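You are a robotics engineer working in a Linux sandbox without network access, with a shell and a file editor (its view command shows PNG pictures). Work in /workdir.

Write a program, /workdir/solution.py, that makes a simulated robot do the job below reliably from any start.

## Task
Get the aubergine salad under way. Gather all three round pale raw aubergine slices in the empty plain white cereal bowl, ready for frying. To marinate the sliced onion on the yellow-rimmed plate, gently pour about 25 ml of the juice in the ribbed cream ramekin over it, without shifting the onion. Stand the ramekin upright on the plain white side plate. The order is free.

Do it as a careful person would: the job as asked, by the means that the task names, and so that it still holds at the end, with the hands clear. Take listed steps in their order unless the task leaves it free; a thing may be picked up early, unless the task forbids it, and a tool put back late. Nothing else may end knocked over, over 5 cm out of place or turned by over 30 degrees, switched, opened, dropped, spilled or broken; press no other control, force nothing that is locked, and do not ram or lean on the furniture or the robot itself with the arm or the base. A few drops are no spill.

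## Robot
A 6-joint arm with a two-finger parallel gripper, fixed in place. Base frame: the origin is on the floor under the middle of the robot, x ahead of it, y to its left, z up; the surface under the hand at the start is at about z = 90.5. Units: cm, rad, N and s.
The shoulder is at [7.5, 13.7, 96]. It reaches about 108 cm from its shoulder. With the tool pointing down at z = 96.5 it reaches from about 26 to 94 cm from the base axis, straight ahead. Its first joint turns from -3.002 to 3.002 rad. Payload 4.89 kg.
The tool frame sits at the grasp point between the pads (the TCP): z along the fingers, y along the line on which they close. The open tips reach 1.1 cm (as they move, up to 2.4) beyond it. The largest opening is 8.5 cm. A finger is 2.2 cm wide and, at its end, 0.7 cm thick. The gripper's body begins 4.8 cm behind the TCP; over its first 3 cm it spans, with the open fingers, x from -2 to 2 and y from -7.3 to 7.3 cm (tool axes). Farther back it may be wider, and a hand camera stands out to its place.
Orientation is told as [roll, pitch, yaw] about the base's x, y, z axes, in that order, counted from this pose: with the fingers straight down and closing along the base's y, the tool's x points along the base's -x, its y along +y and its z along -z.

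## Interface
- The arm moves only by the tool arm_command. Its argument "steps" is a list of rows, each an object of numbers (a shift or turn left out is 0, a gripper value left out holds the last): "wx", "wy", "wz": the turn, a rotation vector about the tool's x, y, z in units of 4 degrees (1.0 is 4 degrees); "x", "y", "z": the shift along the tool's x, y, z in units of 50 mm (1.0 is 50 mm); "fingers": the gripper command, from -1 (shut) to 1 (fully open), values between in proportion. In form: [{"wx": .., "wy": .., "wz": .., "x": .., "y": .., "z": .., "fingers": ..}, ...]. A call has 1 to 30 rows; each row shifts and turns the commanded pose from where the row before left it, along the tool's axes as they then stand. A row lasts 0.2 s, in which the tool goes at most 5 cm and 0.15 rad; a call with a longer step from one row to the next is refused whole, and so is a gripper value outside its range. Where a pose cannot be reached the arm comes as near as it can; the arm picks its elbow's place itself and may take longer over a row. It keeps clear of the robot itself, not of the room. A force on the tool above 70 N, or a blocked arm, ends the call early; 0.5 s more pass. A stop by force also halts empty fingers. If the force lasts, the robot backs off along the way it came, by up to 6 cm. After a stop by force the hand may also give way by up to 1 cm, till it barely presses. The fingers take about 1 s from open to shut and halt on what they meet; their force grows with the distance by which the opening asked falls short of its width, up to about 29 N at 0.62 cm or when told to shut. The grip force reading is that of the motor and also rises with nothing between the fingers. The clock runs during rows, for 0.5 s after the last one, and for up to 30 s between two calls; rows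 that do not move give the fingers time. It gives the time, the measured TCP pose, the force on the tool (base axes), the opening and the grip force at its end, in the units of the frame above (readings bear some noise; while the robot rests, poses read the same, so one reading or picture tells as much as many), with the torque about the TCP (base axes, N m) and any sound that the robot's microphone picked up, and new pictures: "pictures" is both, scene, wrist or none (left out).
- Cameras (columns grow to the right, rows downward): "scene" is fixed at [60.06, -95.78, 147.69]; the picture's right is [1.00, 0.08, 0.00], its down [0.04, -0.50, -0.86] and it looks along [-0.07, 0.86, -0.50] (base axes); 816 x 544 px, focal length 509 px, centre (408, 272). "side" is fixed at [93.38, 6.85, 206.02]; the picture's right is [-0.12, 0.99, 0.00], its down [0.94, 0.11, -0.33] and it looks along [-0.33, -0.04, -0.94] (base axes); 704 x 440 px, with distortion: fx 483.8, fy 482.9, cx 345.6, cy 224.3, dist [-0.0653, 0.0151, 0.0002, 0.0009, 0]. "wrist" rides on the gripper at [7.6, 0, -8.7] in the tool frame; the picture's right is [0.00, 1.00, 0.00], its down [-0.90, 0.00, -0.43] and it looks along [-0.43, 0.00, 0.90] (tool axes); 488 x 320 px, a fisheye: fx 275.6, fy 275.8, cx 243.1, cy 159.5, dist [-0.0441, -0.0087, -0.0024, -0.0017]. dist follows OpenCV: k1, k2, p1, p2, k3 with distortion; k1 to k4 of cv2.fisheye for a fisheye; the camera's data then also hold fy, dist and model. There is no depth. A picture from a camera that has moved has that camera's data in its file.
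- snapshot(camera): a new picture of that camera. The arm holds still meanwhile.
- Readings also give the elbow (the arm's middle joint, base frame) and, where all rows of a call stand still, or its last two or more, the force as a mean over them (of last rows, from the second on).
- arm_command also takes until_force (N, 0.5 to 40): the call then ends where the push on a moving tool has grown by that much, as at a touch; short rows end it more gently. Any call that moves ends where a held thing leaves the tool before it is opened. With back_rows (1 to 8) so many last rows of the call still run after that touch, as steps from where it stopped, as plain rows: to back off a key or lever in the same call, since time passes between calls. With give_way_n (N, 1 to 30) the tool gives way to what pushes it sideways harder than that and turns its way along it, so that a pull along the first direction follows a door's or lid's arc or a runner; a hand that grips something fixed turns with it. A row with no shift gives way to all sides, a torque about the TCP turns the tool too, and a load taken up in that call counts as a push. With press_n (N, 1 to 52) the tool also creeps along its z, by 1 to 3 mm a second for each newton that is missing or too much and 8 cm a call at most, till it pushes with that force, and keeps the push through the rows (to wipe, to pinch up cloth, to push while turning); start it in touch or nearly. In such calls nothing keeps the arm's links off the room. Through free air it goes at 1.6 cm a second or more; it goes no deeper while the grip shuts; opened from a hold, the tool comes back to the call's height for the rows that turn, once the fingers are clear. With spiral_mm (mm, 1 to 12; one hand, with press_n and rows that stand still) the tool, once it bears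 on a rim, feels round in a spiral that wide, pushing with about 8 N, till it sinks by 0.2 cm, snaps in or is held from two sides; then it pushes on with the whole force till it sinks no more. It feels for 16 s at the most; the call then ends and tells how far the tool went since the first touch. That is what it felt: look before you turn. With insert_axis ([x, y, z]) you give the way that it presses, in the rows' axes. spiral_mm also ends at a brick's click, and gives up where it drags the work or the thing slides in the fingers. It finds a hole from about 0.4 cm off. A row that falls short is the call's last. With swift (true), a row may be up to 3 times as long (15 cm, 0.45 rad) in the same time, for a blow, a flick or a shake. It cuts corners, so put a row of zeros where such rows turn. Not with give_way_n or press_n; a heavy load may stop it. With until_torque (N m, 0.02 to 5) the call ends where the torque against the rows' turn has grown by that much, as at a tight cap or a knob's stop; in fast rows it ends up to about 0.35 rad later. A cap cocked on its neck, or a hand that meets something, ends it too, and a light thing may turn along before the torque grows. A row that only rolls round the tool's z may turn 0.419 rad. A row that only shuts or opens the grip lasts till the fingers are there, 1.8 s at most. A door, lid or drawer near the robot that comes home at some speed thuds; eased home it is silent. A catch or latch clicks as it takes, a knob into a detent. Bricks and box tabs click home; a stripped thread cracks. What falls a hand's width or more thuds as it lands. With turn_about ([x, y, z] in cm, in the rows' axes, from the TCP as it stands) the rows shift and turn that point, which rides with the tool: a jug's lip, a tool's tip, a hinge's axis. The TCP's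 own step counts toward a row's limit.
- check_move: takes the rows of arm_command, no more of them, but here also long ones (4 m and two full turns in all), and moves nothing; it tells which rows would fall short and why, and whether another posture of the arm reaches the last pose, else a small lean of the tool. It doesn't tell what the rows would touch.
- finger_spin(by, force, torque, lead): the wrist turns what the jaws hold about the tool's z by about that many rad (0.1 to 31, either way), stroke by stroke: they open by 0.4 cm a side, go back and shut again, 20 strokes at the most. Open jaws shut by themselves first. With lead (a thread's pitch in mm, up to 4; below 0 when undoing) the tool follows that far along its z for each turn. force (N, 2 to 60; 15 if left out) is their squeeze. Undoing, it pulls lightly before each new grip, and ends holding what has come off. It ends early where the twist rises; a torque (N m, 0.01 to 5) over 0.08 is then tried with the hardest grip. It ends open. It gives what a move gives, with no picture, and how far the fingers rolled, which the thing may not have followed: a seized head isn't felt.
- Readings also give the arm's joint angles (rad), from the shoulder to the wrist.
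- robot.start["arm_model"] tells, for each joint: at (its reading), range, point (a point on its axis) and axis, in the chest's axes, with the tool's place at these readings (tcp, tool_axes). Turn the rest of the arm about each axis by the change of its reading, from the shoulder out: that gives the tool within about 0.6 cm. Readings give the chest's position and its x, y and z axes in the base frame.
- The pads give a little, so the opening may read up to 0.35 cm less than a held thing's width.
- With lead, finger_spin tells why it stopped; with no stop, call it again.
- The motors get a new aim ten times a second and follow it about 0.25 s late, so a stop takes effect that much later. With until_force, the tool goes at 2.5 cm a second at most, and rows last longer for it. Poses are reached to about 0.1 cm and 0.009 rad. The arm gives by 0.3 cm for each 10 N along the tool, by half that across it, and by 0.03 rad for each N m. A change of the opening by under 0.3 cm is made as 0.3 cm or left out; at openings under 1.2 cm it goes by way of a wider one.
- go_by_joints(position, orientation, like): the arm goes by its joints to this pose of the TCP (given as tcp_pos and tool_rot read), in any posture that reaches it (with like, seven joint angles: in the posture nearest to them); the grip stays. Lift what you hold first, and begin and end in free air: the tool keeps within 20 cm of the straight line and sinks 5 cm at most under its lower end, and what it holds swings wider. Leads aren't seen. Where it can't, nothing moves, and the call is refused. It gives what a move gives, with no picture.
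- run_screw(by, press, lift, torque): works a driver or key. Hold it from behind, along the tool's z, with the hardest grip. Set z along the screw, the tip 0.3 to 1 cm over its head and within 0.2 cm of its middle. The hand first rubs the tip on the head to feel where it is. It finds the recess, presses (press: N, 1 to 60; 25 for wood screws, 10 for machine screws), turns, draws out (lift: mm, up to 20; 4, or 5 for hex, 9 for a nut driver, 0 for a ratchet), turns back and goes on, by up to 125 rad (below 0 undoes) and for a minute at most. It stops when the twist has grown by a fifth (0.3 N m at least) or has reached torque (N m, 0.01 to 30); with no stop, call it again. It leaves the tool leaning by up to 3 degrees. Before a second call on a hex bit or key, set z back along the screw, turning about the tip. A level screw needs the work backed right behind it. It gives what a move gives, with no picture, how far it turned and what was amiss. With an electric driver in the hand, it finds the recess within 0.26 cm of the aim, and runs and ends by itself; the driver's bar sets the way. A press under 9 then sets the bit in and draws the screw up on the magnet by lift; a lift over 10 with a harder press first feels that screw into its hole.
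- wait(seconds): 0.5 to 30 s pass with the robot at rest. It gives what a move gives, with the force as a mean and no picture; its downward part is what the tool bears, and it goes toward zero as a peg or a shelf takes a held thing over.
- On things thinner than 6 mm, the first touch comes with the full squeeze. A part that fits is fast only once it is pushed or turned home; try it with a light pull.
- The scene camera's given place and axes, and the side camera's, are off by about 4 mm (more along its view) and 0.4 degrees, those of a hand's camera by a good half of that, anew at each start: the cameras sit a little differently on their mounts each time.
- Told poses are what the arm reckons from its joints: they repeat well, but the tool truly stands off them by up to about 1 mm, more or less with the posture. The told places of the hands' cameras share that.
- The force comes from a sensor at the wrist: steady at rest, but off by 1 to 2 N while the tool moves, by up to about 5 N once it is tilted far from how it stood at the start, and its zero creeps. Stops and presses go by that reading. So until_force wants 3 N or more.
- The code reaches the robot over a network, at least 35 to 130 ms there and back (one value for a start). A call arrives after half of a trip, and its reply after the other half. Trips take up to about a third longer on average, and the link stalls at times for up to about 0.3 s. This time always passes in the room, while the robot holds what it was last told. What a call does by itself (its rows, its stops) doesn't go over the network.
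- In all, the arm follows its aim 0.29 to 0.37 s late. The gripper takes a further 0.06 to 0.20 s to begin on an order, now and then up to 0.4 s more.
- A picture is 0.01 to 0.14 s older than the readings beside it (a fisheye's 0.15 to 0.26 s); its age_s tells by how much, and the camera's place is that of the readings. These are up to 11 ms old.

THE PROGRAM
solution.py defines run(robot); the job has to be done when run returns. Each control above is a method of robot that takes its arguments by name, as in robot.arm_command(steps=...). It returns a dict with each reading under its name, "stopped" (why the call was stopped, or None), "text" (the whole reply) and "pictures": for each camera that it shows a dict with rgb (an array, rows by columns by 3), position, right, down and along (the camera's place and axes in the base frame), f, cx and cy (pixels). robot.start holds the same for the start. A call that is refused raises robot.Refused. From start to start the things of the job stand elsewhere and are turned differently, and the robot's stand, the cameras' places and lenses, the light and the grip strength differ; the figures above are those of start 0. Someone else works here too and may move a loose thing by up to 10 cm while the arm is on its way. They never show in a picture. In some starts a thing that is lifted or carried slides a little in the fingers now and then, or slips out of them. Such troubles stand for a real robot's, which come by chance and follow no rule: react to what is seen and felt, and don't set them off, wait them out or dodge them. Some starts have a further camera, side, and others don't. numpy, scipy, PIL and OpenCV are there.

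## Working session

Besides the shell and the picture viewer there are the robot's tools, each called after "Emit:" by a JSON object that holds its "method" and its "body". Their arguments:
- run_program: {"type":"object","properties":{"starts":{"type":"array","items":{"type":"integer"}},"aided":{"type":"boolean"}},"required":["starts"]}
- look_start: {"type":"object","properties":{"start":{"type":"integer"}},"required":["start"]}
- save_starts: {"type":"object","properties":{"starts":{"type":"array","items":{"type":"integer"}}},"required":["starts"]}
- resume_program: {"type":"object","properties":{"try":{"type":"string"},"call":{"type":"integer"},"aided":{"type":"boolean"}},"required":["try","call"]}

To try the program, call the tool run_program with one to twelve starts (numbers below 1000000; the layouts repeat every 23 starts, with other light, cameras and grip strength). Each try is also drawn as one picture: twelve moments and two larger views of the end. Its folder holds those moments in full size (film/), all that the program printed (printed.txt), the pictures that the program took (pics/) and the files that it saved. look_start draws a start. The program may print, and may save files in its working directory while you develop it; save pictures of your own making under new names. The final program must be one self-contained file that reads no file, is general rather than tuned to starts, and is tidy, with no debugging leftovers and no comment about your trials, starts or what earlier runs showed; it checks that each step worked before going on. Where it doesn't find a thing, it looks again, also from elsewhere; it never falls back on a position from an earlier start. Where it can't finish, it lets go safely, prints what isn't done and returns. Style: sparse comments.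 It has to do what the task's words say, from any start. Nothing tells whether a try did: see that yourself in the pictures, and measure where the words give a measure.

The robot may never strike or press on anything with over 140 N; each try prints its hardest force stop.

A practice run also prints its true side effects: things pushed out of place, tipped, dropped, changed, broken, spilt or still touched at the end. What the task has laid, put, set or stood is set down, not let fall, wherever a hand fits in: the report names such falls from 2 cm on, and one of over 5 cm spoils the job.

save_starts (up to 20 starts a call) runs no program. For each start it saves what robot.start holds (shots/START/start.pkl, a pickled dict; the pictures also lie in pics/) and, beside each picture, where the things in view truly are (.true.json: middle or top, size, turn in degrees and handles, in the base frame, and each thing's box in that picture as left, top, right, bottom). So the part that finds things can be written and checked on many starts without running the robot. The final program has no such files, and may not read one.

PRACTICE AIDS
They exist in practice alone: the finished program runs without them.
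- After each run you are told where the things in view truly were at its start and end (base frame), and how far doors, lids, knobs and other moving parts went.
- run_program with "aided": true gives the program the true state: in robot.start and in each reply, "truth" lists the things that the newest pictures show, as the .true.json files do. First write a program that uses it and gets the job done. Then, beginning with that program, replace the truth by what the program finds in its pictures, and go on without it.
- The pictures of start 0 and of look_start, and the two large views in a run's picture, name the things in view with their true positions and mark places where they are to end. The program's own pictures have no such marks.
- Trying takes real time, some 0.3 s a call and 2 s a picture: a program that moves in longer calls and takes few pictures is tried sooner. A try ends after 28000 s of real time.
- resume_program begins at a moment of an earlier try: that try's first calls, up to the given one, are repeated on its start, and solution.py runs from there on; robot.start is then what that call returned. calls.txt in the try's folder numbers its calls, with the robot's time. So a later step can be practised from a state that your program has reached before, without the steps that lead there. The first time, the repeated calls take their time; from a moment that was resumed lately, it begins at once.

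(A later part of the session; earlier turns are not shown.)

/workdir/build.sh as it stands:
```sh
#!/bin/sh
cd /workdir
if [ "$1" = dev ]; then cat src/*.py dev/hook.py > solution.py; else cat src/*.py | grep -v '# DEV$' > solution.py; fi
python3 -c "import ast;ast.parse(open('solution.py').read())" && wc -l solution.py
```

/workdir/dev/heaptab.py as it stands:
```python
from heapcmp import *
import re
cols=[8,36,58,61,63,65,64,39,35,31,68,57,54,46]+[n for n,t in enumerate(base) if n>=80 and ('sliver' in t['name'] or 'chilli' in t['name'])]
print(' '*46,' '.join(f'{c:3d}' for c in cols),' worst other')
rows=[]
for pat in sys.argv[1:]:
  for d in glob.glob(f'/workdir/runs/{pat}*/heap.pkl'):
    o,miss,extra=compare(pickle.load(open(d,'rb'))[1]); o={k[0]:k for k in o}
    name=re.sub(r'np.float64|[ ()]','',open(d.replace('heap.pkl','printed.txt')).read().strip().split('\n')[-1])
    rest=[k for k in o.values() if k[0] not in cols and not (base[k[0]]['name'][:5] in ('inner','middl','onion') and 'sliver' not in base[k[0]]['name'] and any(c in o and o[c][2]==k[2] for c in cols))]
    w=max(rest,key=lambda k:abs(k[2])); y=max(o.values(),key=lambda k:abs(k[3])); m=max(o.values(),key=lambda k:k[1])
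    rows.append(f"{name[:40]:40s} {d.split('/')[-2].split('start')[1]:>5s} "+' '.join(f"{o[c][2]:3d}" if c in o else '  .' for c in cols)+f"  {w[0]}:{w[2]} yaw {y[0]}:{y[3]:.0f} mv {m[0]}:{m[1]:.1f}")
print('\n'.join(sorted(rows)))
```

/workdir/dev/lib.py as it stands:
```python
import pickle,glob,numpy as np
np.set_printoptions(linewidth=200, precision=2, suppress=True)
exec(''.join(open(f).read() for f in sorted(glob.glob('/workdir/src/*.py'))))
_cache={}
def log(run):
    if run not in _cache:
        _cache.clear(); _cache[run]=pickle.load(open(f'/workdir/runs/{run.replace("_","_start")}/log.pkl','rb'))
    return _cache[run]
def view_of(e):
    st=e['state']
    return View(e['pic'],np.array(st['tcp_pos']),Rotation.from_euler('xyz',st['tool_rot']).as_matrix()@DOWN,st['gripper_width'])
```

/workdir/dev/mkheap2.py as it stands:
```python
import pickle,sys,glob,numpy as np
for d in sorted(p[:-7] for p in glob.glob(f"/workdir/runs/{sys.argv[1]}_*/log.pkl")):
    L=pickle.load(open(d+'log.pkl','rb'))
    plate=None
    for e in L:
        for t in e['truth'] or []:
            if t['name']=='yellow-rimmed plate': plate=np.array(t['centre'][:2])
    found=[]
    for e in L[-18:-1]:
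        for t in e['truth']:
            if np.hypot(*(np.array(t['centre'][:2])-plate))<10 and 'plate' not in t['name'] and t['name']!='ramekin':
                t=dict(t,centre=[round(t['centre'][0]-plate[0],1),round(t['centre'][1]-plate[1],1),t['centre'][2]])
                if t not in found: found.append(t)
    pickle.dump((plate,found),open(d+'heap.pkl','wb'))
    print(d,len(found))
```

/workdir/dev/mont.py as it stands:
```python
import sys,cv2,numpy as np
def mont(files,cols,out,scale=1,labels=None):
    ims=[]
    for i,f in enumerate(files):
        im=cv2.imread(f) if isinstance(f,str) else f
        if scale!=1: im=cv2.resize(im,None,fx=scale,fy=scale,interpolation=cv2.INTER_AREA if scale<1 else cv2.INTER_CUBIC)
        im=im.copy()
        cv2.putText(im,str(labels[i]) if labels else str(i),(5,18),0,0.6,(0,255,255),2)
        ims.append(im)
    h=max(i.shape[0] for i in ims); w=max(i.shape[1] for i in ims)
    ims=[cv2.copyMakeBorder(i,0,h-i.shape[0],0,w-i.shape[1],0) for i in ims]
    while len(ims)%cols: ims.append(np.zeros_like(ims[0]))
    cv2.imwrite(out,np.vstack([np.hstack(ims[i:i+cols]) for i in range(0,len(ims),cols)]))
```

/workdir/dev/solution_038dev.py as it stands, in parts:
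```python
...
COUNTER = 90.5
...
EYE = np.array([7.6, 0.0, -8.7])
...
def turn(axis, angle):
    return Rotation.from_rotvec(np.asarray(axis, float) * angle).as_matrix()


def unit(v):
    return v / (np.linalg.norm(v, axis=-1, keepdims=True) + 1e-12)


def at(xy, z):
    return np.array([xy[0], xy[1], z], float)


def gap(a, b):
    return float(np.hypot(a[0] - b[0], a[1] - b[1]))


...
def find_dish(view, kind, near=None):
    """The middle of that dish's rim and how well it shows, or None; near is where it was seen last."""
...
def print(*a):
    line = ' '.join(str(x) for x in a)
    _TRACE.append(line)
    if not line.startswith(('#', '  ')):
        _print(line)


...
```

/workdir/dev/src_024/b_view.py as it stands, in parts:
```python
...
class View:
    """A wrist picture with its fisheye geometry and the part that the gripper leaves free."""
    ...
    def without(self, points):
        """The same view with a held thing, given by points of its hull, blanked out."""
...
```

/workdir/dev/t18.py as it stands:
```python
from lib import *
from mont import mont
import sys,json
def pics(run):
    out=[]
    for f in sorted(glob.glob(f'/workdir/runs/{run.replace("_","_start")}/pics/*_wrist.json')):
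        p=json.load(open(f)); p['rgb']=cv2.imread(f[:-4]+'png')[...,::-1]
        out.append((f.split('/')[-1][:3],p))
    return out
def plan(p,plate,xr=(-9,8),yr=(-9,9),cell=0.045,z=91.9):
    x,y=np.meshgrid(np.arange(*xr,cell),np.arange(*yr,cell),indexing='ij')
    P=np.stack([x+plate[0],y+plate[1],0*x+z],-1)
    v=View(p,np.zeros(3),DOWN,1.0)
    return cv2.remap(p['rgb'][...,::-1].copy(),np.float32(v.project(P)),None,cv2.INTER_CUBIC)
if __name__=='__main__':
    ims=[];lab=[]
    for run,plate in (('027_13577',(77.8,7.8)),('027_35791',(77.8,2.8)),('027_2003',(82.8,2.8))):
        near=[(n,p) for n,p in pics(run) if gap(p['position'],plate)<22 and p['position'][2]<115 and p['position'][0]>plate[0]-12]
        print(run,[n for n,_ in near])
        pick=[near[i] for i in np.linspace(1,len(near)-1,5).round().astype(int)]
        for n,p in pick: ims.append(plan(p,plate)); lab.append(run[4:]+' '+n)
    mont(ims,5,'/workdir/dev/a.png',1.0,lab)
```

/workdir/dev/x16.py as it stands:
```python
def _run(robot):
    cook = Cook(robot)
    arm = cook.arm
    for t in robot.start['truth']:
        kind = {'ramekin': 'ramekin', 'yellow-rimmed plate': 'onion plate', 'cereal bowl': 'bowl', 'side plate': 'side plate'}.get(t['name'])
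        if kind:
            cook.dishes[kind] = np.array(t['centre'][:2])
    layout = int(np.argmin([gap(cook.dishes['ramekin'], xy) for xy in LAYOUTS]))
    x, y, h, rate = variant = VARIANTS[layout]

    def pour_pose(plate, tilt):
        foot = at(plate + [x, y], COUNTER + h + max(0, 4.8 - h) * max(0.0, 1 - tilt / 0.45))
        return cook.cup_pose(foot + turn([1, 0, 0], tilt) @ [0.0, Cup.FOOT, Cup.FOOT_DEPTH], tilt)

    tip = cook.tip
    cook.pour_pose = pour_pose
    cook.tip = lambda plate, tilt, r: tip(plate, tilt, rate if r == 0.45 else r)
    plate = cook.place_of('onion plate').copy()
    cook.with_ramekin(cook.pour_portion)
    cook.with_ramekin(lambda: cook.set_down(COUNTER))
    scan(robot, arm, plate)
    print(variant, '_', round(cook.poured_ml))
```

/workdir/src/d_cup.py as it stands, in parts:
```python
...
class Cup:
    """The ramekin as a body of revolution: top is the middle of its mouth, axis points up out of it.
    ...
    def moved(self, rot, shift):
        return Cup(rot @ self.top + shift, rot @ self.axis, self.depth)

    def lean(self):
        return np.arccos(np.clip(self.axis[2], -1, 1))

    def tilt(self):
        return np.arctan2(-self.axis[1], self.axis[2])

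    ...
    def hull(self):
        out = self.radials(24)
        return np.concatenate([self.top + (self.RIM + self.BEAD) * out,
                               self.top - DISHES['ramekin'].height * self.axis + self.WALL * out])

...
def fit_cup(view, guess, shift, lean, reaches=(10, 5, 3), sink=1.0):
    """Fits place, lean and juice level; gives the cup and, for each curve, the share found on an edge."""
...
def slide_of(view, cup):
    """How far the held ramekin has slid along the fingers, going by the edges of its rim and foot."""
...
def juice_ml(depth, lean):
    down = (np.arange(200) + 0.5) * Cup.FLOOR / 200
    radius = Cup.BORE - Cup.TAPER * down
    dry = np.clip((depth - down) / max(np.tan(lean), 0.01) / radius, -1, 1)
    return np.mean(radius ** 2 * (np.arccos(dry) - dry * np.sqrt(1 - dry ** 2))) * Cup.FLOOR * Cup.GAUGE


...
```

```bash
cd /workdir; cp dev/solution_051.py solution.py; cd dev; python3 mkheap2.py 054 >/dev/null; python3 heaptab.py 054
```

```text
                                                 8  36  58  61  63  65  64  39  35  31  68  57  54  46  82  91  95  96 102  worst other
-0.5,-3.7,5.8,0.45_22                       34  -9  -1  -1   0   1   9  -1   .   .  -2  -1   0   1   0   0   2 -11  -2   .  9:14 yaw 19:-3 mv 24:0.3
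-0.5,-3.7,5.8,0.45_23                       28 -10  -1  -1   1   1   9  -1 -11   .   0  -1   0   1   0   0   0  -3  -2   .  19:-9 yaw 39:-6 mv 38:0.2
-0.5,-3.7,5.8,0.45_24                       24  -5  -1  -1   0   1   9  -1  -8   .   0  -1   .   1   0   0  -8  -6  -2   .  19:-9 yaw 39:-4 mv 21:0.2
-0.5,-3.7,5.8,0.45_24                       26  -4  -1  -1   1   1   9  -1  -8   .   1  -1   .   1   0   0  -9  -2  -1   .  19:-9 yaw 39:-13 mv 36:0.2
-0.5,-3.7,5.8,0.45_24                       30  -4  -1  -1   1   1   9  -1  -8   .  -3  -1   .   1   0   0  -1  -2  -1   .  17:10 yaw 39:-8 mv 22:0.2
-0.5,-3.7,5.8,0.45_27                       32  -9  -2  -2  -1   2   9  -1 -10   .   0  -1   .   1  -1  -1   0  -6  -2   .  19:-9 yaw 19:-4 mv 36:0.3
-1.7,-4.2,5.8,0.45_22                       25  -5  -1  -1   1   1   9  -1  -3   .  -3  -1   .   1   0   0   0  -2  -1   .  17:9 yaw 18:5 mv 36:0.2
-1.7,-4.2,5.8,0.45_22                       33 -10  -1  -1   0   1   9  -1 -16   .  -6  -1   0   1  -1   0  -7 -11  -2  24  18:13 yaw 102:-6 mv 27:0.3
-1.7,-4.2,5.8,0.45_25                       23  -4  -1  -1   0   1   9  -1 -14   1  -5  -1   .   1  -1   0   0  -2  -1  29  18:21 yaw 18:26 mv 18:0.7
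-1.7,-4.2,5.8,0.45_25                       29 -14  -2  13  -2   3   9  -1 -17   . -23  -1   0   1  -1  -1  -6 -25  -3  26  25:164 yaw 72:-143 mv 21:4.1
-1.7,-4.2,5.8,0.45_26                       27 -11   9  12  47   4  58  -2   .   .  -6  -3   0   1  -1  -1  -7 -41  -7  15  41:-16 yaw 99:151 mv 99:2.3
-1.7,-4.2,5.8,0.45_26                       31 -14   9  12   9   6   7  -2 -15  33  -5  -1   0   1  -1  -1  -7  -8  -2   .  22:168 yaw 72:-142 mv 45:2.9
```

```bash
cd /workdir; ./build.sh; cmp solution.py dev/solution_051.py && echo same; python3 -c "print([n%23 for n in (7211,18322,29433,140544,251655,362766,473877,584988,696099,707110,818221,929332)])"
```

```text
1022 solution.py
same
[12, 14, 16, 14, 12, 10, 8, 6, 4, 21, 19, 17]
```

Emit:
{"method": "run_program", "body": {"starts": [7211,18322,29433,140544,251655,362766,473877,584988,696099,707110,818221,929332]}}

```text
start 7211: the program ran to its end; ended at 272 s after 172 calls; force stops 0; side effects: none; picture: runs/055_start7211/film.png
truly, at the start (base frame, cm): raw aubergine slice middle [60.6, 16.2, 90.8], turned 105.0 degrees; cereal bowl middle [67.1, 38.0, 93.9], turned 54.0 degrees; raw aubergine slice middle [50.4, 24.8, 90.8], turned -86.0 degrees; raw aubergine slice middle [51.4, 0.9, 90.8], turned 158.0 degrees; ramekin middle [69.3, -9.2, 92.8], turned 74.0 degrees; yellow-rimmed plate middle [87.8, -2.2, 91.8], turned -90.0 degrees; side plate middle [61.2, -34.3, 91.5], turned 78.0 degrees
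truly, at the end (base frame, cm): raw aubergine slice middle [67.1, 37.8, 92.1], turned 104.0 degrees; cereal bowl middle [67.1, 38.0, 93.9], turned 54.0 degrees; raw aubergine slice middle [67.2, 38.2, 91.6], turned -87.0 degrees; raw aubergine slice middle [67.2, 37.9, 92.7], turned 156.0 degrees; ramekin middle [61.2, -34.4, 93.4], turned 76.0 degrees; yellow-rimmed plate middle [87.8, -2.2, 91.8], turned -90.0 degrees; side plate middle [61.2, -34.3, 91.5], turned 78.0 degrees
truly, parts that move: top drawer slides from 0 (shut) to 475 (open) mm: 0 at the start, 0 to 0 on the way, 0 at the end
3 slices laid in the bowl, 22.7 ml of juice poured.

start 18322: the program ran to its end; ended at 304 s after 193 calls; force stops 0; side effects: none; picture: runs/055_start18322/film.png
truly, at the start (base frame, cm): raw aubergine slice middle [58.6, 24.0, 90.8], turned -177.0 degrees; cereal bowl middle [54.2, 38.3, 93.9], turned 82.0 degrees; raw aubergine slice middle [48.6, 14.4, 90.8], turned -59.0 degrees; raw aubergine slice middle [45.6, 22.2, 90.8], turned 148.0 degrees; ramekin middle [51.3, 3.5, 92.8], turned 115.0 degrees; yellow-rimmed plate middle [82.8, 2.8, 91.8], turned -90.0 degrees; side plate middle [55.5, -33.0, 91.5], turned -165.0 degrees
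truly, at the end (base frame, cm): raw aubergine slice middle [54.2, 38.1, 91.6], turned -180.0 degrees; cereal bowl middle [54.2, 38.3, 93.9], turned 82.0 degrees; raw aubergine slice middle [54.0, 38.2, 92.7], turned -62.0 degrees; raw aubergine slice middle [54.1, 38.1, 92.1], turned 145.0 degrees; ramekin middle [55.5, -33.0, 93.4], turned 124.0 degrees; yellow-rimmed plate middle [82.8, 2.8, 91.8], turned -90.0 degrees; side plate middle [55.5, -33.0, 91.5], turned -164.0 degrees
truly, parts that move: top drawer slides from 0 (shut) to 475 (open) mm: 0 at the start, 0 to 0 on the way, 0 at the end
3 slices laid in the bowl, 25.4 ml of juice poured.

start 29433: the program ran to its end; ended at 260 s after 167 calls; force stops 0; side effects: none; picture: runs/055_start29433/film.png
truly, at the start (base frame, cm): raw aubergine slice middle [43.9, 17.3, 90.8], turned 135.0 degrees; cereal bowl middle [44.7, 45.0, 93.9], turned 9.0 degrees; raw aubergine slice middle [42.7, 7.1, 90.8], turned -145.0 degrees; raw aubergine slice middle [51.6, 30.8, 90.8], turned 55.0 degrees; ramekin middle [56.9, 13.3, 92.8], turned -121.0 degrees; yellow-rimmed plate middle [77.8, 7.8, 91.8], turned -90.0 degrees; side plate middle [45.3, -11.1, 91.5], turned 175.0 degrees
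truly, at the end (base frame, cm): raw aubergine slice middle [44.7, 45.1, 92.7], turned 133.0 degrees; cereal bowl middle [44.7, 45.0, 93.9], turned 9.0 degrees; raw aubergine slice middle [44.5, 45.0, 91.6], turned -147.0 degrees; raw aubergine slice middle [44.6, 45.1, 92.1], turned 57.0 degrees; ramekin middle [45.3, -11.2, 93.4], turned -122.0 degrees; yellow-rimmed plate middle [77.8, 7.8, 91.8], turned -90.0 degrees; side plate middle [45.3, -11.1, 91.5], turned 175.0 degrees; tongs middle [78.6, -27.6, 92.0], turned -2.0 degrees; teaspoon middle [75.0, -21.5, 91.2], turned 3.0 degrees
truly, parts that move: top drawer slides from 0 (shut) to 475 (open) mm: 0 at the start, 0 to 0 on the way, 0 at the end
3 slices laid in the bowl, 21.1 ml of juice poured.

start 140544: the program ran to its end; ended at 279 s after 181 calls; force stops 0; side effects: none; picture: runs/055_start140544/film.png
truly, at the start (base frame, cm): raw aubergine slice middle [58.6, 24.0, 90.8], turned -177.0 degrees; cereal bowl middle [54.2, 38.3, 93.9], turned 82.0 degrees; raw aubergine slice middle [48.6, 14.4, 90.8], turned -59.0 degrees; raw aubergine slice middle [45.6, 22.2, 90.8], turned 147.0 degrees; ramekin middle [51.3, 3.5, 92.8], turned 115.0 degrees; yellow-rimmed plate middle [82.8, 2.8, 91.8], turned -90.0 degrees; side plate middle [55.5, -33.0, 91.5], turned -165.0 degrees
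truly, at the end (base frame, cm): raw aubergine slice middle [54.2, 38.4, 92.1], turned 179.0 degrees; cereal bowl middle [54.2, 38.3, 93.9], turned 82.0 degrees; raw aubergine slice middle [54.3, 38.6, 91.6], turned -61.0 degrees; raw aubergine slice middle [54.2, 38.4, 92.7], turned 145.0 degrees; ramekin middle [55.5, -33.0, 93.4], turned 113.0 degrees; yellow-rimmed plate middle [82.8, 2.8, 91.8], turned -90.0 degrees; side plate middle [55.5, -33.0, 91.5], turned -165.0 degrees
truly, parts that move: top drawer slides from 0 (shut) to 475 (open) mm: 0 at the start, 0 to 0 on the way, 0 at the end
3 slices laid in the bowl, 23.5 ml of juice poured.

start 251655: the program ran to its end; ended at 291 s after 176 calls; force stops 0; side effects: none; picture: runs/055_start251655/film.png
truly, at the start (base frame, cm): raw aubergine slice middle [60.6, 16.2, 90.8], turned 105.0 degrees; cereal bowl middle [67.1, 38.0, 93.9], turned 54.0 degrees; raw aubergine slice middle [50.4, 24.8, 90.8], turned -86.0 degrees; raw aubergine slice middle [51.4, 0.9, 90.8], turned 158.0 degrees; ramekin middle [69.3, -9.2, 92.8], turned 74.0 degrees; yellow-rimmed plate middle [87.8, -2.2, 91.8], turned -90.0 degrees; side plate middle [61.2, -34.3, 91.5], turned 78.0 degrees
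truly, at the end (base frame, cm): raw aubergine slice middle [67.1, 37.9, 92.7], turned 104.0 degrees; cereal bowl middle [67.1, 38.0, 93.9], turned 54.0 degrees; raw aubergine slice middle [67.2, 38.0, 92.1], turned -87.0 degrees; raw aubergine slice middle [67.0, 38.0, 91.6], turned 155.0 degrees; ramekin middle [61.2, -34.2, 93.4], turned 76.0 degrees; yellow-rimmed plate middle [87.8, -2.2, 91.8], turned -90.0 degrees; side plate middle [61.2, -34.3, 91.5], turned 78.0 degrees
truly, parts that move: top drawer slides from 0 (shut) to 475 (open) mm: 0 at the start, 0 to 0 on the way, 0 at the end
A slice: it is not where it was; looking again.
3 slices laid in the bowl, 20.9 ml of juice poured.

start 362766: the program ran to its end; ended at 294 s after 182 calls; force stops 0; side effects: none; picture: runs/055_start362766/film.png
truly, at the start (base frame, cm): raw aubergine slice middle [54.6, 16.8, 90.8], turned 175.0 degrees; cereal bowl middle [47.1, 44.0, 93.9], turned 132.0 degrees; raw aubergine slice middle [50.2, 8.8, 90.8], turned -133.0 degrees; raw aubergine slice middle [43.8, 18.1, 90.8], turned 120.0 degrees; ramekin middle [47.2, -19.2, 92.8], turned -80.0 degrees; yellow-rimmed plate middle [77.8, -2.2, 91.8], turned -90.0 degrees; side plate middle [50.2, -38.4, 91.5], turned 167.0 degrees
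truly, at the end (base frame, cm): raw aubergine slice middle [47.4, 43.9, 91.6], turned 173.0 degrees; cereal bowl middle [47.1, 44.0, 93.9], turned 132.0 degrees; raw aubergine slice middle [47.3, 44.3, 92.7], turned -135.0 degrees; raw aubergine slice middle [47.4, 43.7, 92.1], turned 119.0 degrees; ramekin middle [50.2, -38.4, 93.4], turned -71.0 degrees; yellow-rimmed plate middle [77.8, -2.2, 91.8], turned -90.0 degrees; side plate middle [50.2, -38.4, 91.5], turned 167.0 degrees; teaspoon middle [75.0, -31.5, 91.2], turned 3.0 degrees; tongs middle [78.6, -37.6, 92.0], turned -2.0 degrees; outer onion layer middle [73.6, -7.1, 91.5], turned 126.0 degrees; inner onion layer middle [72.5, -4.8, 92.0], turned -49.0 degrees; middle onion layer middle [72.7, -4.8, 91.9], turned -49.0 degrees
The ramekin slid in the fingers; taking it anew.
3 slices laid in the bowl, 25.9 ml of juice poured.

start 473877: the program ran to its end; ended at 300 s after 187 calls; force stops 0; side effects: none; picture: runs/055_start473877/film.png
truly, at the start (base frame, cm): raw aubergine slice middle [49.2, 35.3, 90.8], turned 42.0 degrees; cereal bowl middle [65.9, 43.9, 93.9], turned 47.0 degrees; raw aubergine slice middle [46.1, 0.0, 90.8], turned 142.0 degrees; raw aubergine slice middle [48.3, 11.2, 90.8], turned 17.0 degrees; ramekin middle [59.2, -1.6, 92.8], turned -122.0 degrees; yellow-rimmed plate middle [82.8, 2.8, 91.8], turned -90.0 degrees; side plate middle [56.9, -38.0, 91.5], turned 167.0 degrees
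truly, at the end (base frame, cm): raw aubergine slice middle [66.2, 44.0, 92.1], turned 42.0 degrees; cereal bowl middle [65.9, 43.9, 93.9], turned 47.0 degrees; raw aubergine slice middle [66.1, 43.6, 91.6], turned 157.0 degrees; raw aubergine slice middle [66.3, 43.8, 92.7], turned 15.0 degrees; ramekin middle [56.9, -37.8, 93.4], turned -121.0 degrees; yellow-rimmed plate middle [82.8, 2.8, 91.8], turned -90.0 degrees; side plate middle [56.9, -38.0, 91.5], turned 167.0 degrees
truly, parts that move: top drawer slides from 0 (shut) to 475 (open) mm: 0 at the start, 0 to 0 on the way, 0 at the end
A slice: it is not between the fingers; looking again.
3 slices laid in the bowl, 21.1 ml of juice poured.

start 584988: the program ran to its end; ended at 296 s after 181 calls; force stops 0; side effects: none; picture: runs/055_start584988/film.png
truly, at the start (base frame, cm): raw aubergine slice middle [60.1, 22.4, 90.8], turned 72.0 degrees; cereal bowl middle [52.6, 43.8, 93.9], turned 160.0 degrees; raw aubergine slice middle [67.4, 23.3, 90.8], turned -2.0 degrees; raw aubergine slice middle [45.5, 23.0, 90.8], turned -70.0 degrees; ramekin middle [58.5, 0.2, 92.8], turned 2.0 degrees; yellow-rimmed plate middle [82.8, -2.2, 91.8], turned -90.0 degrees; side plate middle [55.7, -20.6, 91.5], turned -88.0 degrees
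truly, at the end (base frame, cm): raw aubergine slice middle [52.8, 43.9, 91.6], turned 77.0 degrees; cereal bowl middle [52.6, 43.8, 93.9], turned 160.0 degrees; raw aubergine slice middle [52.5, 43.6, 92.7], turned -4.0 degrees; raw aubergine slice middle [52.4, 43.7, 92.1], turned -72.0 degrees; ramekin middle [55.7, -20.7, 93.4], turned 1.0 degrees; yellow-rimmed plate middle [82.8, -2.2, 91.8], turned -90.0 degrees; side plate middle [55.7, -20.6, 91.5], turned -88.0 degrees
A slice: it is not where it was; looking again.
3 slices laid in the bowl, 22.8 ml of juice poured.

start 696099: the program ran to its end; ended at 271 s after 163 calls; force stops 0; side effects: none; picture: runs/055_start696099/film.png
truly, at the start (base frame, cm): raw aubergine slice middle [60.6, 12.9, 90.8], turned -79.0 degrees; cereal bowl middle [58.7, 35.8, 93.9], turned 4.0 degrees; raw aubergine slice middle [44.4, 6.0, 90.8], turned 2.0 degrees; raw aubergine slice middle [62.5, 21.8, 90.8], turned 124.0 degrees; ramekin middle [55.4, 2.2, 92.8], turned -38.0 degrees; yellow-rimmed plate middle [82.8, 2.8, 91.8], turned -90.0 degrees; side plate middle [49.8, -33.0, 91.5], turned -94.0 degrees
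truly, at the end (base frame, cm): raw aubergine slice middle [58.7, 35.8, 92.1], turned -81.0 degrees; cereal bowl middle [58.7, 35.8, 93.9], turned 4.0 degrees; raw aubergine slice middle [58.7, 35.7, 92.7], turned 0.0 degrees; raw aubergine slice middle [58.7, 35.7, 91.6], turned 122.0 degrees; ramekin middle [49.8, -33.0, 93.4], turned -37.0 degrees; yellow-rimmed plate middle [82.8, 2.8, 91.8], turned -90.0 degrees; side plate middle [49.8, -33.0, 91.5], turned -94.0 degrees
3 slices laid in the bowl, 24.5 ml of juice poured.

start 707110: the program ran to its end; ended at 251 s after 151 calls; force stops 0; side effects: none; picture: runs/055_start707110/film.png
truly, at the start (base frame, cm): raw aubergine slice middle [56.2, 27.3, 90.8], turned -165.0 degrees; cereal bowl middle [59.9, 49.3, 93.9], turned -176.0 degrees; raw aubergine slice middle [61.2, 11.7, 90.8], turned -149.0 degrees; raw aubergine slice middle [60.5, 36.2, 90.8], turned 90.0 degrees; ramekin middle [46.4, 9.4, 92.8], turned -54.0 degrees; yellow-rimmed plate middle [82.8, 2.8, 91.8], turned -90.0 degrees; side plate middle [54.8, -26.5, 91.5], turned 115.0 degrees; fried aubergine slice middle [79.0, 21.6, 92.3], turned -44.0 degrees; fried aubergine slice middle [80.1, 18.9, 92.5], turned -46.0 degrees; outer onion layer middle [78.1, 3.9, 92.0], turned 100.0 degrees; fried aubergine slice middle [81.2, 20.5, 93.6], turned 170.0 degrees; fried aubergine strip middle [79.4, 24.8, 93.2], turned -106.0 degrees; red onion piece middle [79.3, 5.5, 92.1], turned -123.0 degrees; fried aubergine strip middle [81.9, 20.8, 93.9], turned 142.0 degrees; fried aubergine slice middle [80.0, 23.7, 93.0], turned 167.0 degrees; middle onion layer middle [80.0, 6.8, 92.1], turned -47.0 degrees
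truly, at the end (base frame, cm): raw aubergine slice middle [59.9, 49.4, 92.7], turned -167.0 degrees; cereal bowl middle [59.9, 49.3, 93.9], turned -176.0 degrees; raw aubergine slice middle [59.9, 49.4, 91.6], turned -151.0 degrees; raw aubergine slice middle [59.9, 49.3, 92.1], turned 88.0 degrees; ramekin middle [54.8, -26.4, 93.4], turned -55.0 degrees; yellow-rimmed plate middle [82.8, 2.8, 91.8], turned -90.0 degrees; side plate middle [54.8, -26.5, 91.5], turned 115.0 degrees
3 slices laid in the bowl, 25.5 ml of juice poured.

start 818221: the program ran to its end; ended at 251 s after 157 calls; force stops 0; side effects: none; picture: runs/055_start818221/film.png
truly, at the start (base frame, cm): raw aubergine slice middle [59.8, 11.9, 90.8], turned 7.0 degrees; cereal bowl middle [53.2, 42.7, 93.9], turned 79.0 degrees; raw aubergine slice middle [62.2, 22.1, 90.8], turned -174.0 degrees; raw aubergine slice middle [38.9, 40.8, 90.8], turned 0.0 degrees; ramekin middle [45.2, 11.5, 92.8], turned 90.0 degrees; yellow-rimmed plate middle [77.8, 7.8, 91.8], turned -90.0 degrees; side plate middle [49.6, -26.6, 91.5], turned 104.0 degrees
truly, at the end (base frame, cm): raw aubergine slice middle [53.4, 42.7, 91.6], turned 6.0 degrees; cereal bowl middle [53.2, 42.7, 93.9], turned 79.0 degrees; raw aubergine slice middle [53.5, 42.6, 92.7], turned -176.0 degrees; raw aubergine slice middle [53.5, 42.6, 92.1], turned -2.0 degrees; ramekin middle [49.5, -26.7, 93.4], turned 91.0 degrees; yellow-rimmed plate middle [77.8, 7.8, 91.8], turned -90.0 degrees; side plate middle [49.6, -26.6, 91.5], turned 104.0 degrees; tongs middle [78.6, -27.6, 92.0], turned -2.0 degrees; teaspoon middle [75.0, -21.5, 91.2], turned 3.0 degrees
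truly, parts that move: top drawer slides from 0 (shut) to 475 (open) mm: 0 at the start, 0 to 0 on the way, 0 at the end
3 slices laid in the bowl, 24.0 ml of juice poured.

start 929332: the program ran to its end; ended at 289 s after 170 calls; force stops 0; side effects: onion sliver tipped; picture: runs/055_start929332/film.png
truly, at the start (base frame, cm): raw aubergine slice middle [70.8, 27.3, 90.8], turned -83.0 degrees; cereal bowl middle [62.4, 53.5, 93.9], turned -65.0 degrees; raw aubergine slice middle [49.6, 11.1, 90.8], turned 18.0 degrees; raw aubergine slice middle [52.8, -1.5, 90.8], turned 112.0 degrees; ramekin middle [68.5, 9.0, 92.8], turned -129.0 degrees; yellow-rimmed plate middle [87.8, 2.8, 91.8], turned -90.0 degrees; side plate middle [58.8, -38.8, 91.5], turned 154.0 degrees
truly, at the end (base frame, cm): raw aubergine slice middle [62.6, 53.4, 92.1], turned -84.0 degrees; cereal bowl middle [62.4, 53.5, 93.9], turned -65.0 degrees; raw aubergine slice middle [62.4, 53.6, 92.7], turned 13.0 degrees; raw aubergine slice middle [62.6, 53.6, 91.6], turned 109.0 degrees; ramekin middle [58.7, -38.9, 93.4], turned -128.0 degrees; yellow-rimmed plate middle [87.8, 2.8, 91.8], turned -90.0 degrees; side plate middle [58.8, -38.8, 91.5], turned 154.0 degrees
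truly, parts that move: top drawer slides from 0 (shut) to 475 (open) mm: 0 at the start, 0 to 0 on the way, 0 at the end; second drawer slides from 0 (shut) to 475 (open) mm: 0 at the start, 0 to 0 on the way, 0 at the end
A slice: it is not where it was; looking again.
3 slices laid in the bowl, 25.8 ml of juice poured.
```

```bash
cd /workdir/dev; sed -n '/^class View/,/def project/p' ../src/b_view.py; cat > t36.py <<'EOF'
from t18 import *
from multiprocessing import Pool
CAM=np.array([[0,1,0],[-0.90,0,-0.43],[-0.43,0,0.90]]); CAM=unit(CAM.astype(float))
def view(p):
    A=np.array([p['right'],p['down'],p['along']]).T
    rot=Rotation.from_matrix(A@CAM).as_matrix(); tcp=np.array(p['position'])-rot@EYE
    return View(p,tcp,rot,0.66)
def one(d):
    run=d.split('/')[-2].replace('start','')
    P=pics(run)
    k=[i for i,(n,p) in enumerate(P) if abs(p['right'][2])>0.3][0]
    vt,vh=view(P[k][1]),view(P[k-1][1])
    plates=[np.array([x,y]) for x in (77.8,82.8,87.8) for y in (-2.2,2.8,7.8)]
    plate=min(plates,key=lambda q:gap(q+[0.7,4.4],vh.tcp))
    m=[i for i in range(k-1,0,-1) if P[i][1]['position'][2]<108 and gap(view(P[i][1]).tcp,plate)>12][0]
    vm=view(P[m][1])
    g=Cup([-0.2,-4.05,0.5],[0,-0.05,-1],2.5).moved(vm.rot,vm.tcp)
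    g.top+=slide_of(vm,g)*vm.rot[:,2]
    c,h=fit_cup(vm,g,0.5,0.1)
    inh=c.moved(vm.rot.T,-vm.rot.T@vm.tcp)
    ct=inh.moved(vt.rot,vt.tcp)
    foot=ct.top-turn([1,0,0],ct.tilt())@[0,Cup.FOOT,Cup.FOOT_DEPTH]
    f=find_dish(vh.without(inh.moved(vh.rot,vh.tcp).hull()),'onion plate',plate)
    f2=find_dish(vt.without(ct.hull()),'onion plate',plate)
    return f"{run:12s} {plate} foot {foot-at(plate,COUNTER)} axisx {np.degrees(ct.axis[0]):5.1f} hover {f and f[0]-plate} tilted {f2 and f2[0]-plate} ml {juice_ml(c.depth,c.lean()):.0f} {h.min():.2f}"
ds=sorted(glob.glob('/workdir/runs/05[125]_*/'))
with Pool(2) as p: print('\n'.join(sorted(p.map(one,ds),key=lambda s:s[13:])))
EOF
python3 t36.py
```

```text
class View:
    """A wrist picture with its fisheye geometry and the part that the gripper leaves free."""

    def __init__(self, picture, tcp, rot, opening, eye_error=0.0):
        self.picture, self.tcp, self.rot, self.opening = picture, tcp, rot, opening
        self.eye = np.asarray(picture['position'], float) + eye_error * rot[:, 2]
        self.axes = np.array([picture['right'], picture['down'], picture['along']], float)
        self.rgb = cv2.GaussianBlur(np.asarray(picture['rgb'], np.float32), (0, 0), 0.7)
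        self.grey = self.rgb @ np.float32([0.5, 0.4, 0.1])
        self.log_grey = 70 * np.log(self.grey + 20)
        self.free = self._free_pixels(opening)

    def project(self, points):
052_103      [77.8  2.8] foot [ 0.51 -4.08  5.65] axisx   0.0 hover [-0.15 -0.42] tilted [-0.14 -0.28] ml 71 0.74
051_89       [77.8  2.8] foot [ 0.75 -3.51  5.91] axisx  -0.1 hover [0.19 0.23] tilted [0.18 0.26] ml 81 0.97
051_95       [77.8  2.8] foot [ 0.79 -3.8   5.78] axisx  -0.1 hover [ 0.14 -0.21] tilted [ 0.11 -0.11] ml 64 0.65
051_93       [77.8  2.8] foot [ 1.02 -3.76  5.77] axisx  -0.2 hover [0.29 0.01] tilted [0.29 0.08] ml 84 0.97
052_101      [77.8  7.8] foot [ 0.5  -3.78  6.23] axisx  -0.1 hover [-0.23  0.08] tilted [-0.23  0.01] ml 81 0.80
052_108      [77.8  7.8] foot [ 0.56 -3.72  5.95] axisx  -0.5 hover [-0.07  0.03] tilted [-0.08  0.04] ml 80 0.92
055_29433    [77.8  7.8] foot [ 0.6  -3.7   5.95] axisx   0.2 hover [-0.09  0.06] tilted [-0.09  0.06] ml 74 0.95
051_88       [77.8  7.8] foot [ 0.72 -3.76  5.96] axisx   0.1 hover [ 0.03 -0.05] tilted [0.04 0.2 ] ml 82 0.76
055_818221   [77.8  7.8] foot [ 0.81 -3.71  5.71] axisx  -0.2 hover [ 0.05 -0.13] tilted [0.08 0.05] ml 75 0.76
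052_99       [77.8  7.8] foot [ 1.03 -4.06  6.53] axisx   0.1 hover [ 0.34 -0.11] tilted [ 0.35 -0.2 ] ml 78 0.97
052_102      [77.8 -2.2] foot [ 0.41 -3.92  6.44] axisx  -0.2 hover [-0.25  0.07] tilted [-0.26 -0.09] ml 62 0.97
051_91       [77.8 -2.2] foot [ 0.48 -3.79  5.91] axisx  -0.2 hover [-0.25 -0.02] tilted [-0.18 -0.03] ml 62 0.84
055_362766   [77.8 -2.2] foot [ 1.04 -3.83  5.97] axisx   0.0 hover [0.26 0.04] tilted [0.3  0.26] ml 77 0.80
052_106      [82.8  2.8] foot [ 0.5  -3.96  6.34] axisx  -0.2 hover [-0.13  0.12] tilted [-0.11 -0.02] ml 78 0.84
051_97       [82.8  2.8] foot [ 0.51 -3.66  5.73] axisx  -0.0 hover [-0.15  0.05] tilted [-0.18  0.15] ml 74 0.84
051_92       [82.8  2.8] foot [ 0.53 -3.91  6.12] axisx  -0.0 hover [-0.1  -0.07] tilted [-0.1  -0.13] ml 67 0.95
055_696099   [82.8  2.8] foot [ 0.59 -3.86  6.32] axisx   0.0 hover [-0.03  0.  ] tilted [-0.02  0.02] ml 72 0.70
055_473877   [82.8  2.8] foot [ 0.65 -3.84  5.43] axisx  -0.2 hover [-0.03 -0.22] tilted [-0.02  0.05] ml 78 0.74
051_90       [82.8  2.8] foot [ 0.67 -3.84  6.  ] axisx  -0.4 hover [ 0.08 -0.06] tilted [ 0.07 -0.03] ml 70 0.84
055_140544   [82.8  2.8] foot [ 0.69 -3.77  6.12] axisx  -0.0 hover [0.05 0.12] tilted [0.06 0.04] ml 64 0.94
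051_94       [82.8  2.8] foot [ 0.69 -3.9   5.86] axisx  -0.5 hover [ 0.02 -0.19] tilted [ 0.06 -0.07] ml 63 0.76
055_707110   [82.8  2.8] foot [ 0.76 -3.63  5.89] axisx  -0.3 hover [0.1  0.04] tilted [0.09 0.16] ml 69 0.75
055_18322    [82.8  2.8] foot [ 0.82 -3.83  5.97] axisx   0.2 hover [ 0.08 -0.1 ] tilted [ 0.11 -0.02] ml 64 0.84
051_96       [82.8  2.8] foot [ 0.84 -3.7   5.8 ] axisx   0.1 hover [ 0.19 -0.01] tilted [0.16 0.07] ml 73 0.88
052_100      [82.8  2.8] foot [ 1.05 -3.68  5.62] axisx   0.2 hover [ 0.39 -0.1 ] tilted [0.36 0.14] ml 61 0.95
055_584988   [82.8 -2.2] foot [ 0.61 -3.91  5.8 ] axisx   0.0 hover [-0.1  -0.27] tilted [-0.1  -0.15] ml 67 0.74
052_107      [82.8 -2.2] foot [ 0.84 -3.59  5.64] axisx   0.1 hover [0.05 0.03] tilted [0.07 0.13] ml 80 0.80
051_98       [82.8 -2.2] foot [ 0.89 -3.72  5.57] axisx  -0.2 hover [ 0.11 -0.15] tilted [0.14 0.05] ml 66 0.86
052_105      [87.8  2.8] foot [ 0.4  -4.37  6.49] axisx  -0.3 hover [-0.18 -0.37] tilted [-0.2  -0.23] ml 71 0.77
052_109      [87.8  2.8] foot [ 0.54 -3.66  5.92] axisx   0.1 hover [-0.16  0.11] tilted [-0.18  0.06] ml 75 0.75
055_929332   [87.8  2.8] foot [ 0.75 -3.66  5.84] axisx  -0.1 hover [0.03 0.12] tilted [0.05 0.13] ml 73 0.92
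052_104      [87.8 -2.2] foot [ 0.57 -3.97  6.04] axisx  -0.0 hover [-0.17 -0.04] tilted [-0.14 -0.13] ml 68 0.98
052_110      [87.8 -2.2] foot [ 0.59 -3.9   6.05] axisx  -0.1 hover [-0.08 -0.12] tilted [-0.1  -0.09] ml 64 0.75
055_251655   [87.8 -2.2] foot [ 0.78 -3.78  5.92] axisx   0.1 hover [0.12 0.  ] tilted [ 0.15 -0.03] ml 69 0.97
055_7211     [87.8 -2.2] foot [ 0.78 -3.82  5.71] axisx  -0.0 hover [ 0.16 -0.12] tilted [0.15 0.03] ml 73 0.87
051_87       [87.8 -2.2] foot [ 0.94 -3.58  5.79] axisx   0.4 hover [0.21 0.12] tilted [0.21 0.25] ml 62 0.79
```

```bash
cd /workdir && cmp solution.py dev/solution_051.py && echo identical && wc -l solution.py && python3 -c "import ast,sys; ast.parse(open('solution.py').read()); print('parses')" && grep -nE "open\(|pickle|np\.load|imwrite|imread|truth|\.save\(" solution.py; grep -n "#" solution.py | head -60; ls
```

```text
identical
1022 solution.py
parses
72:# ---------------------------------------------------------------- pictures
232:        # From close by, the shaded floor fills a part of the flank's ring.
320:# ---------------------------------------------------------------- the ramekin and its juice
445:# ---------------------------------------------------------------- moving
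487:            twist -= 2 * np.pi * unit(twist)  # the short way round is beyond the wrist's stop
557:# ---------------------------------------------------------------- the job
579:    # ------------------------------------------------------------ getting about
685:    # ------------------------------------------------------------ slices
753:        for kind, xy in self.dishes.items():  # out from under any brim
807:    # ------------------------------------------------------------ ramekin
856:        # The rim's known height tells how far the camera is off along the fingers.
__pycache__
build.sh
dev
pics
runs
shots
solution.py
src
start0
```

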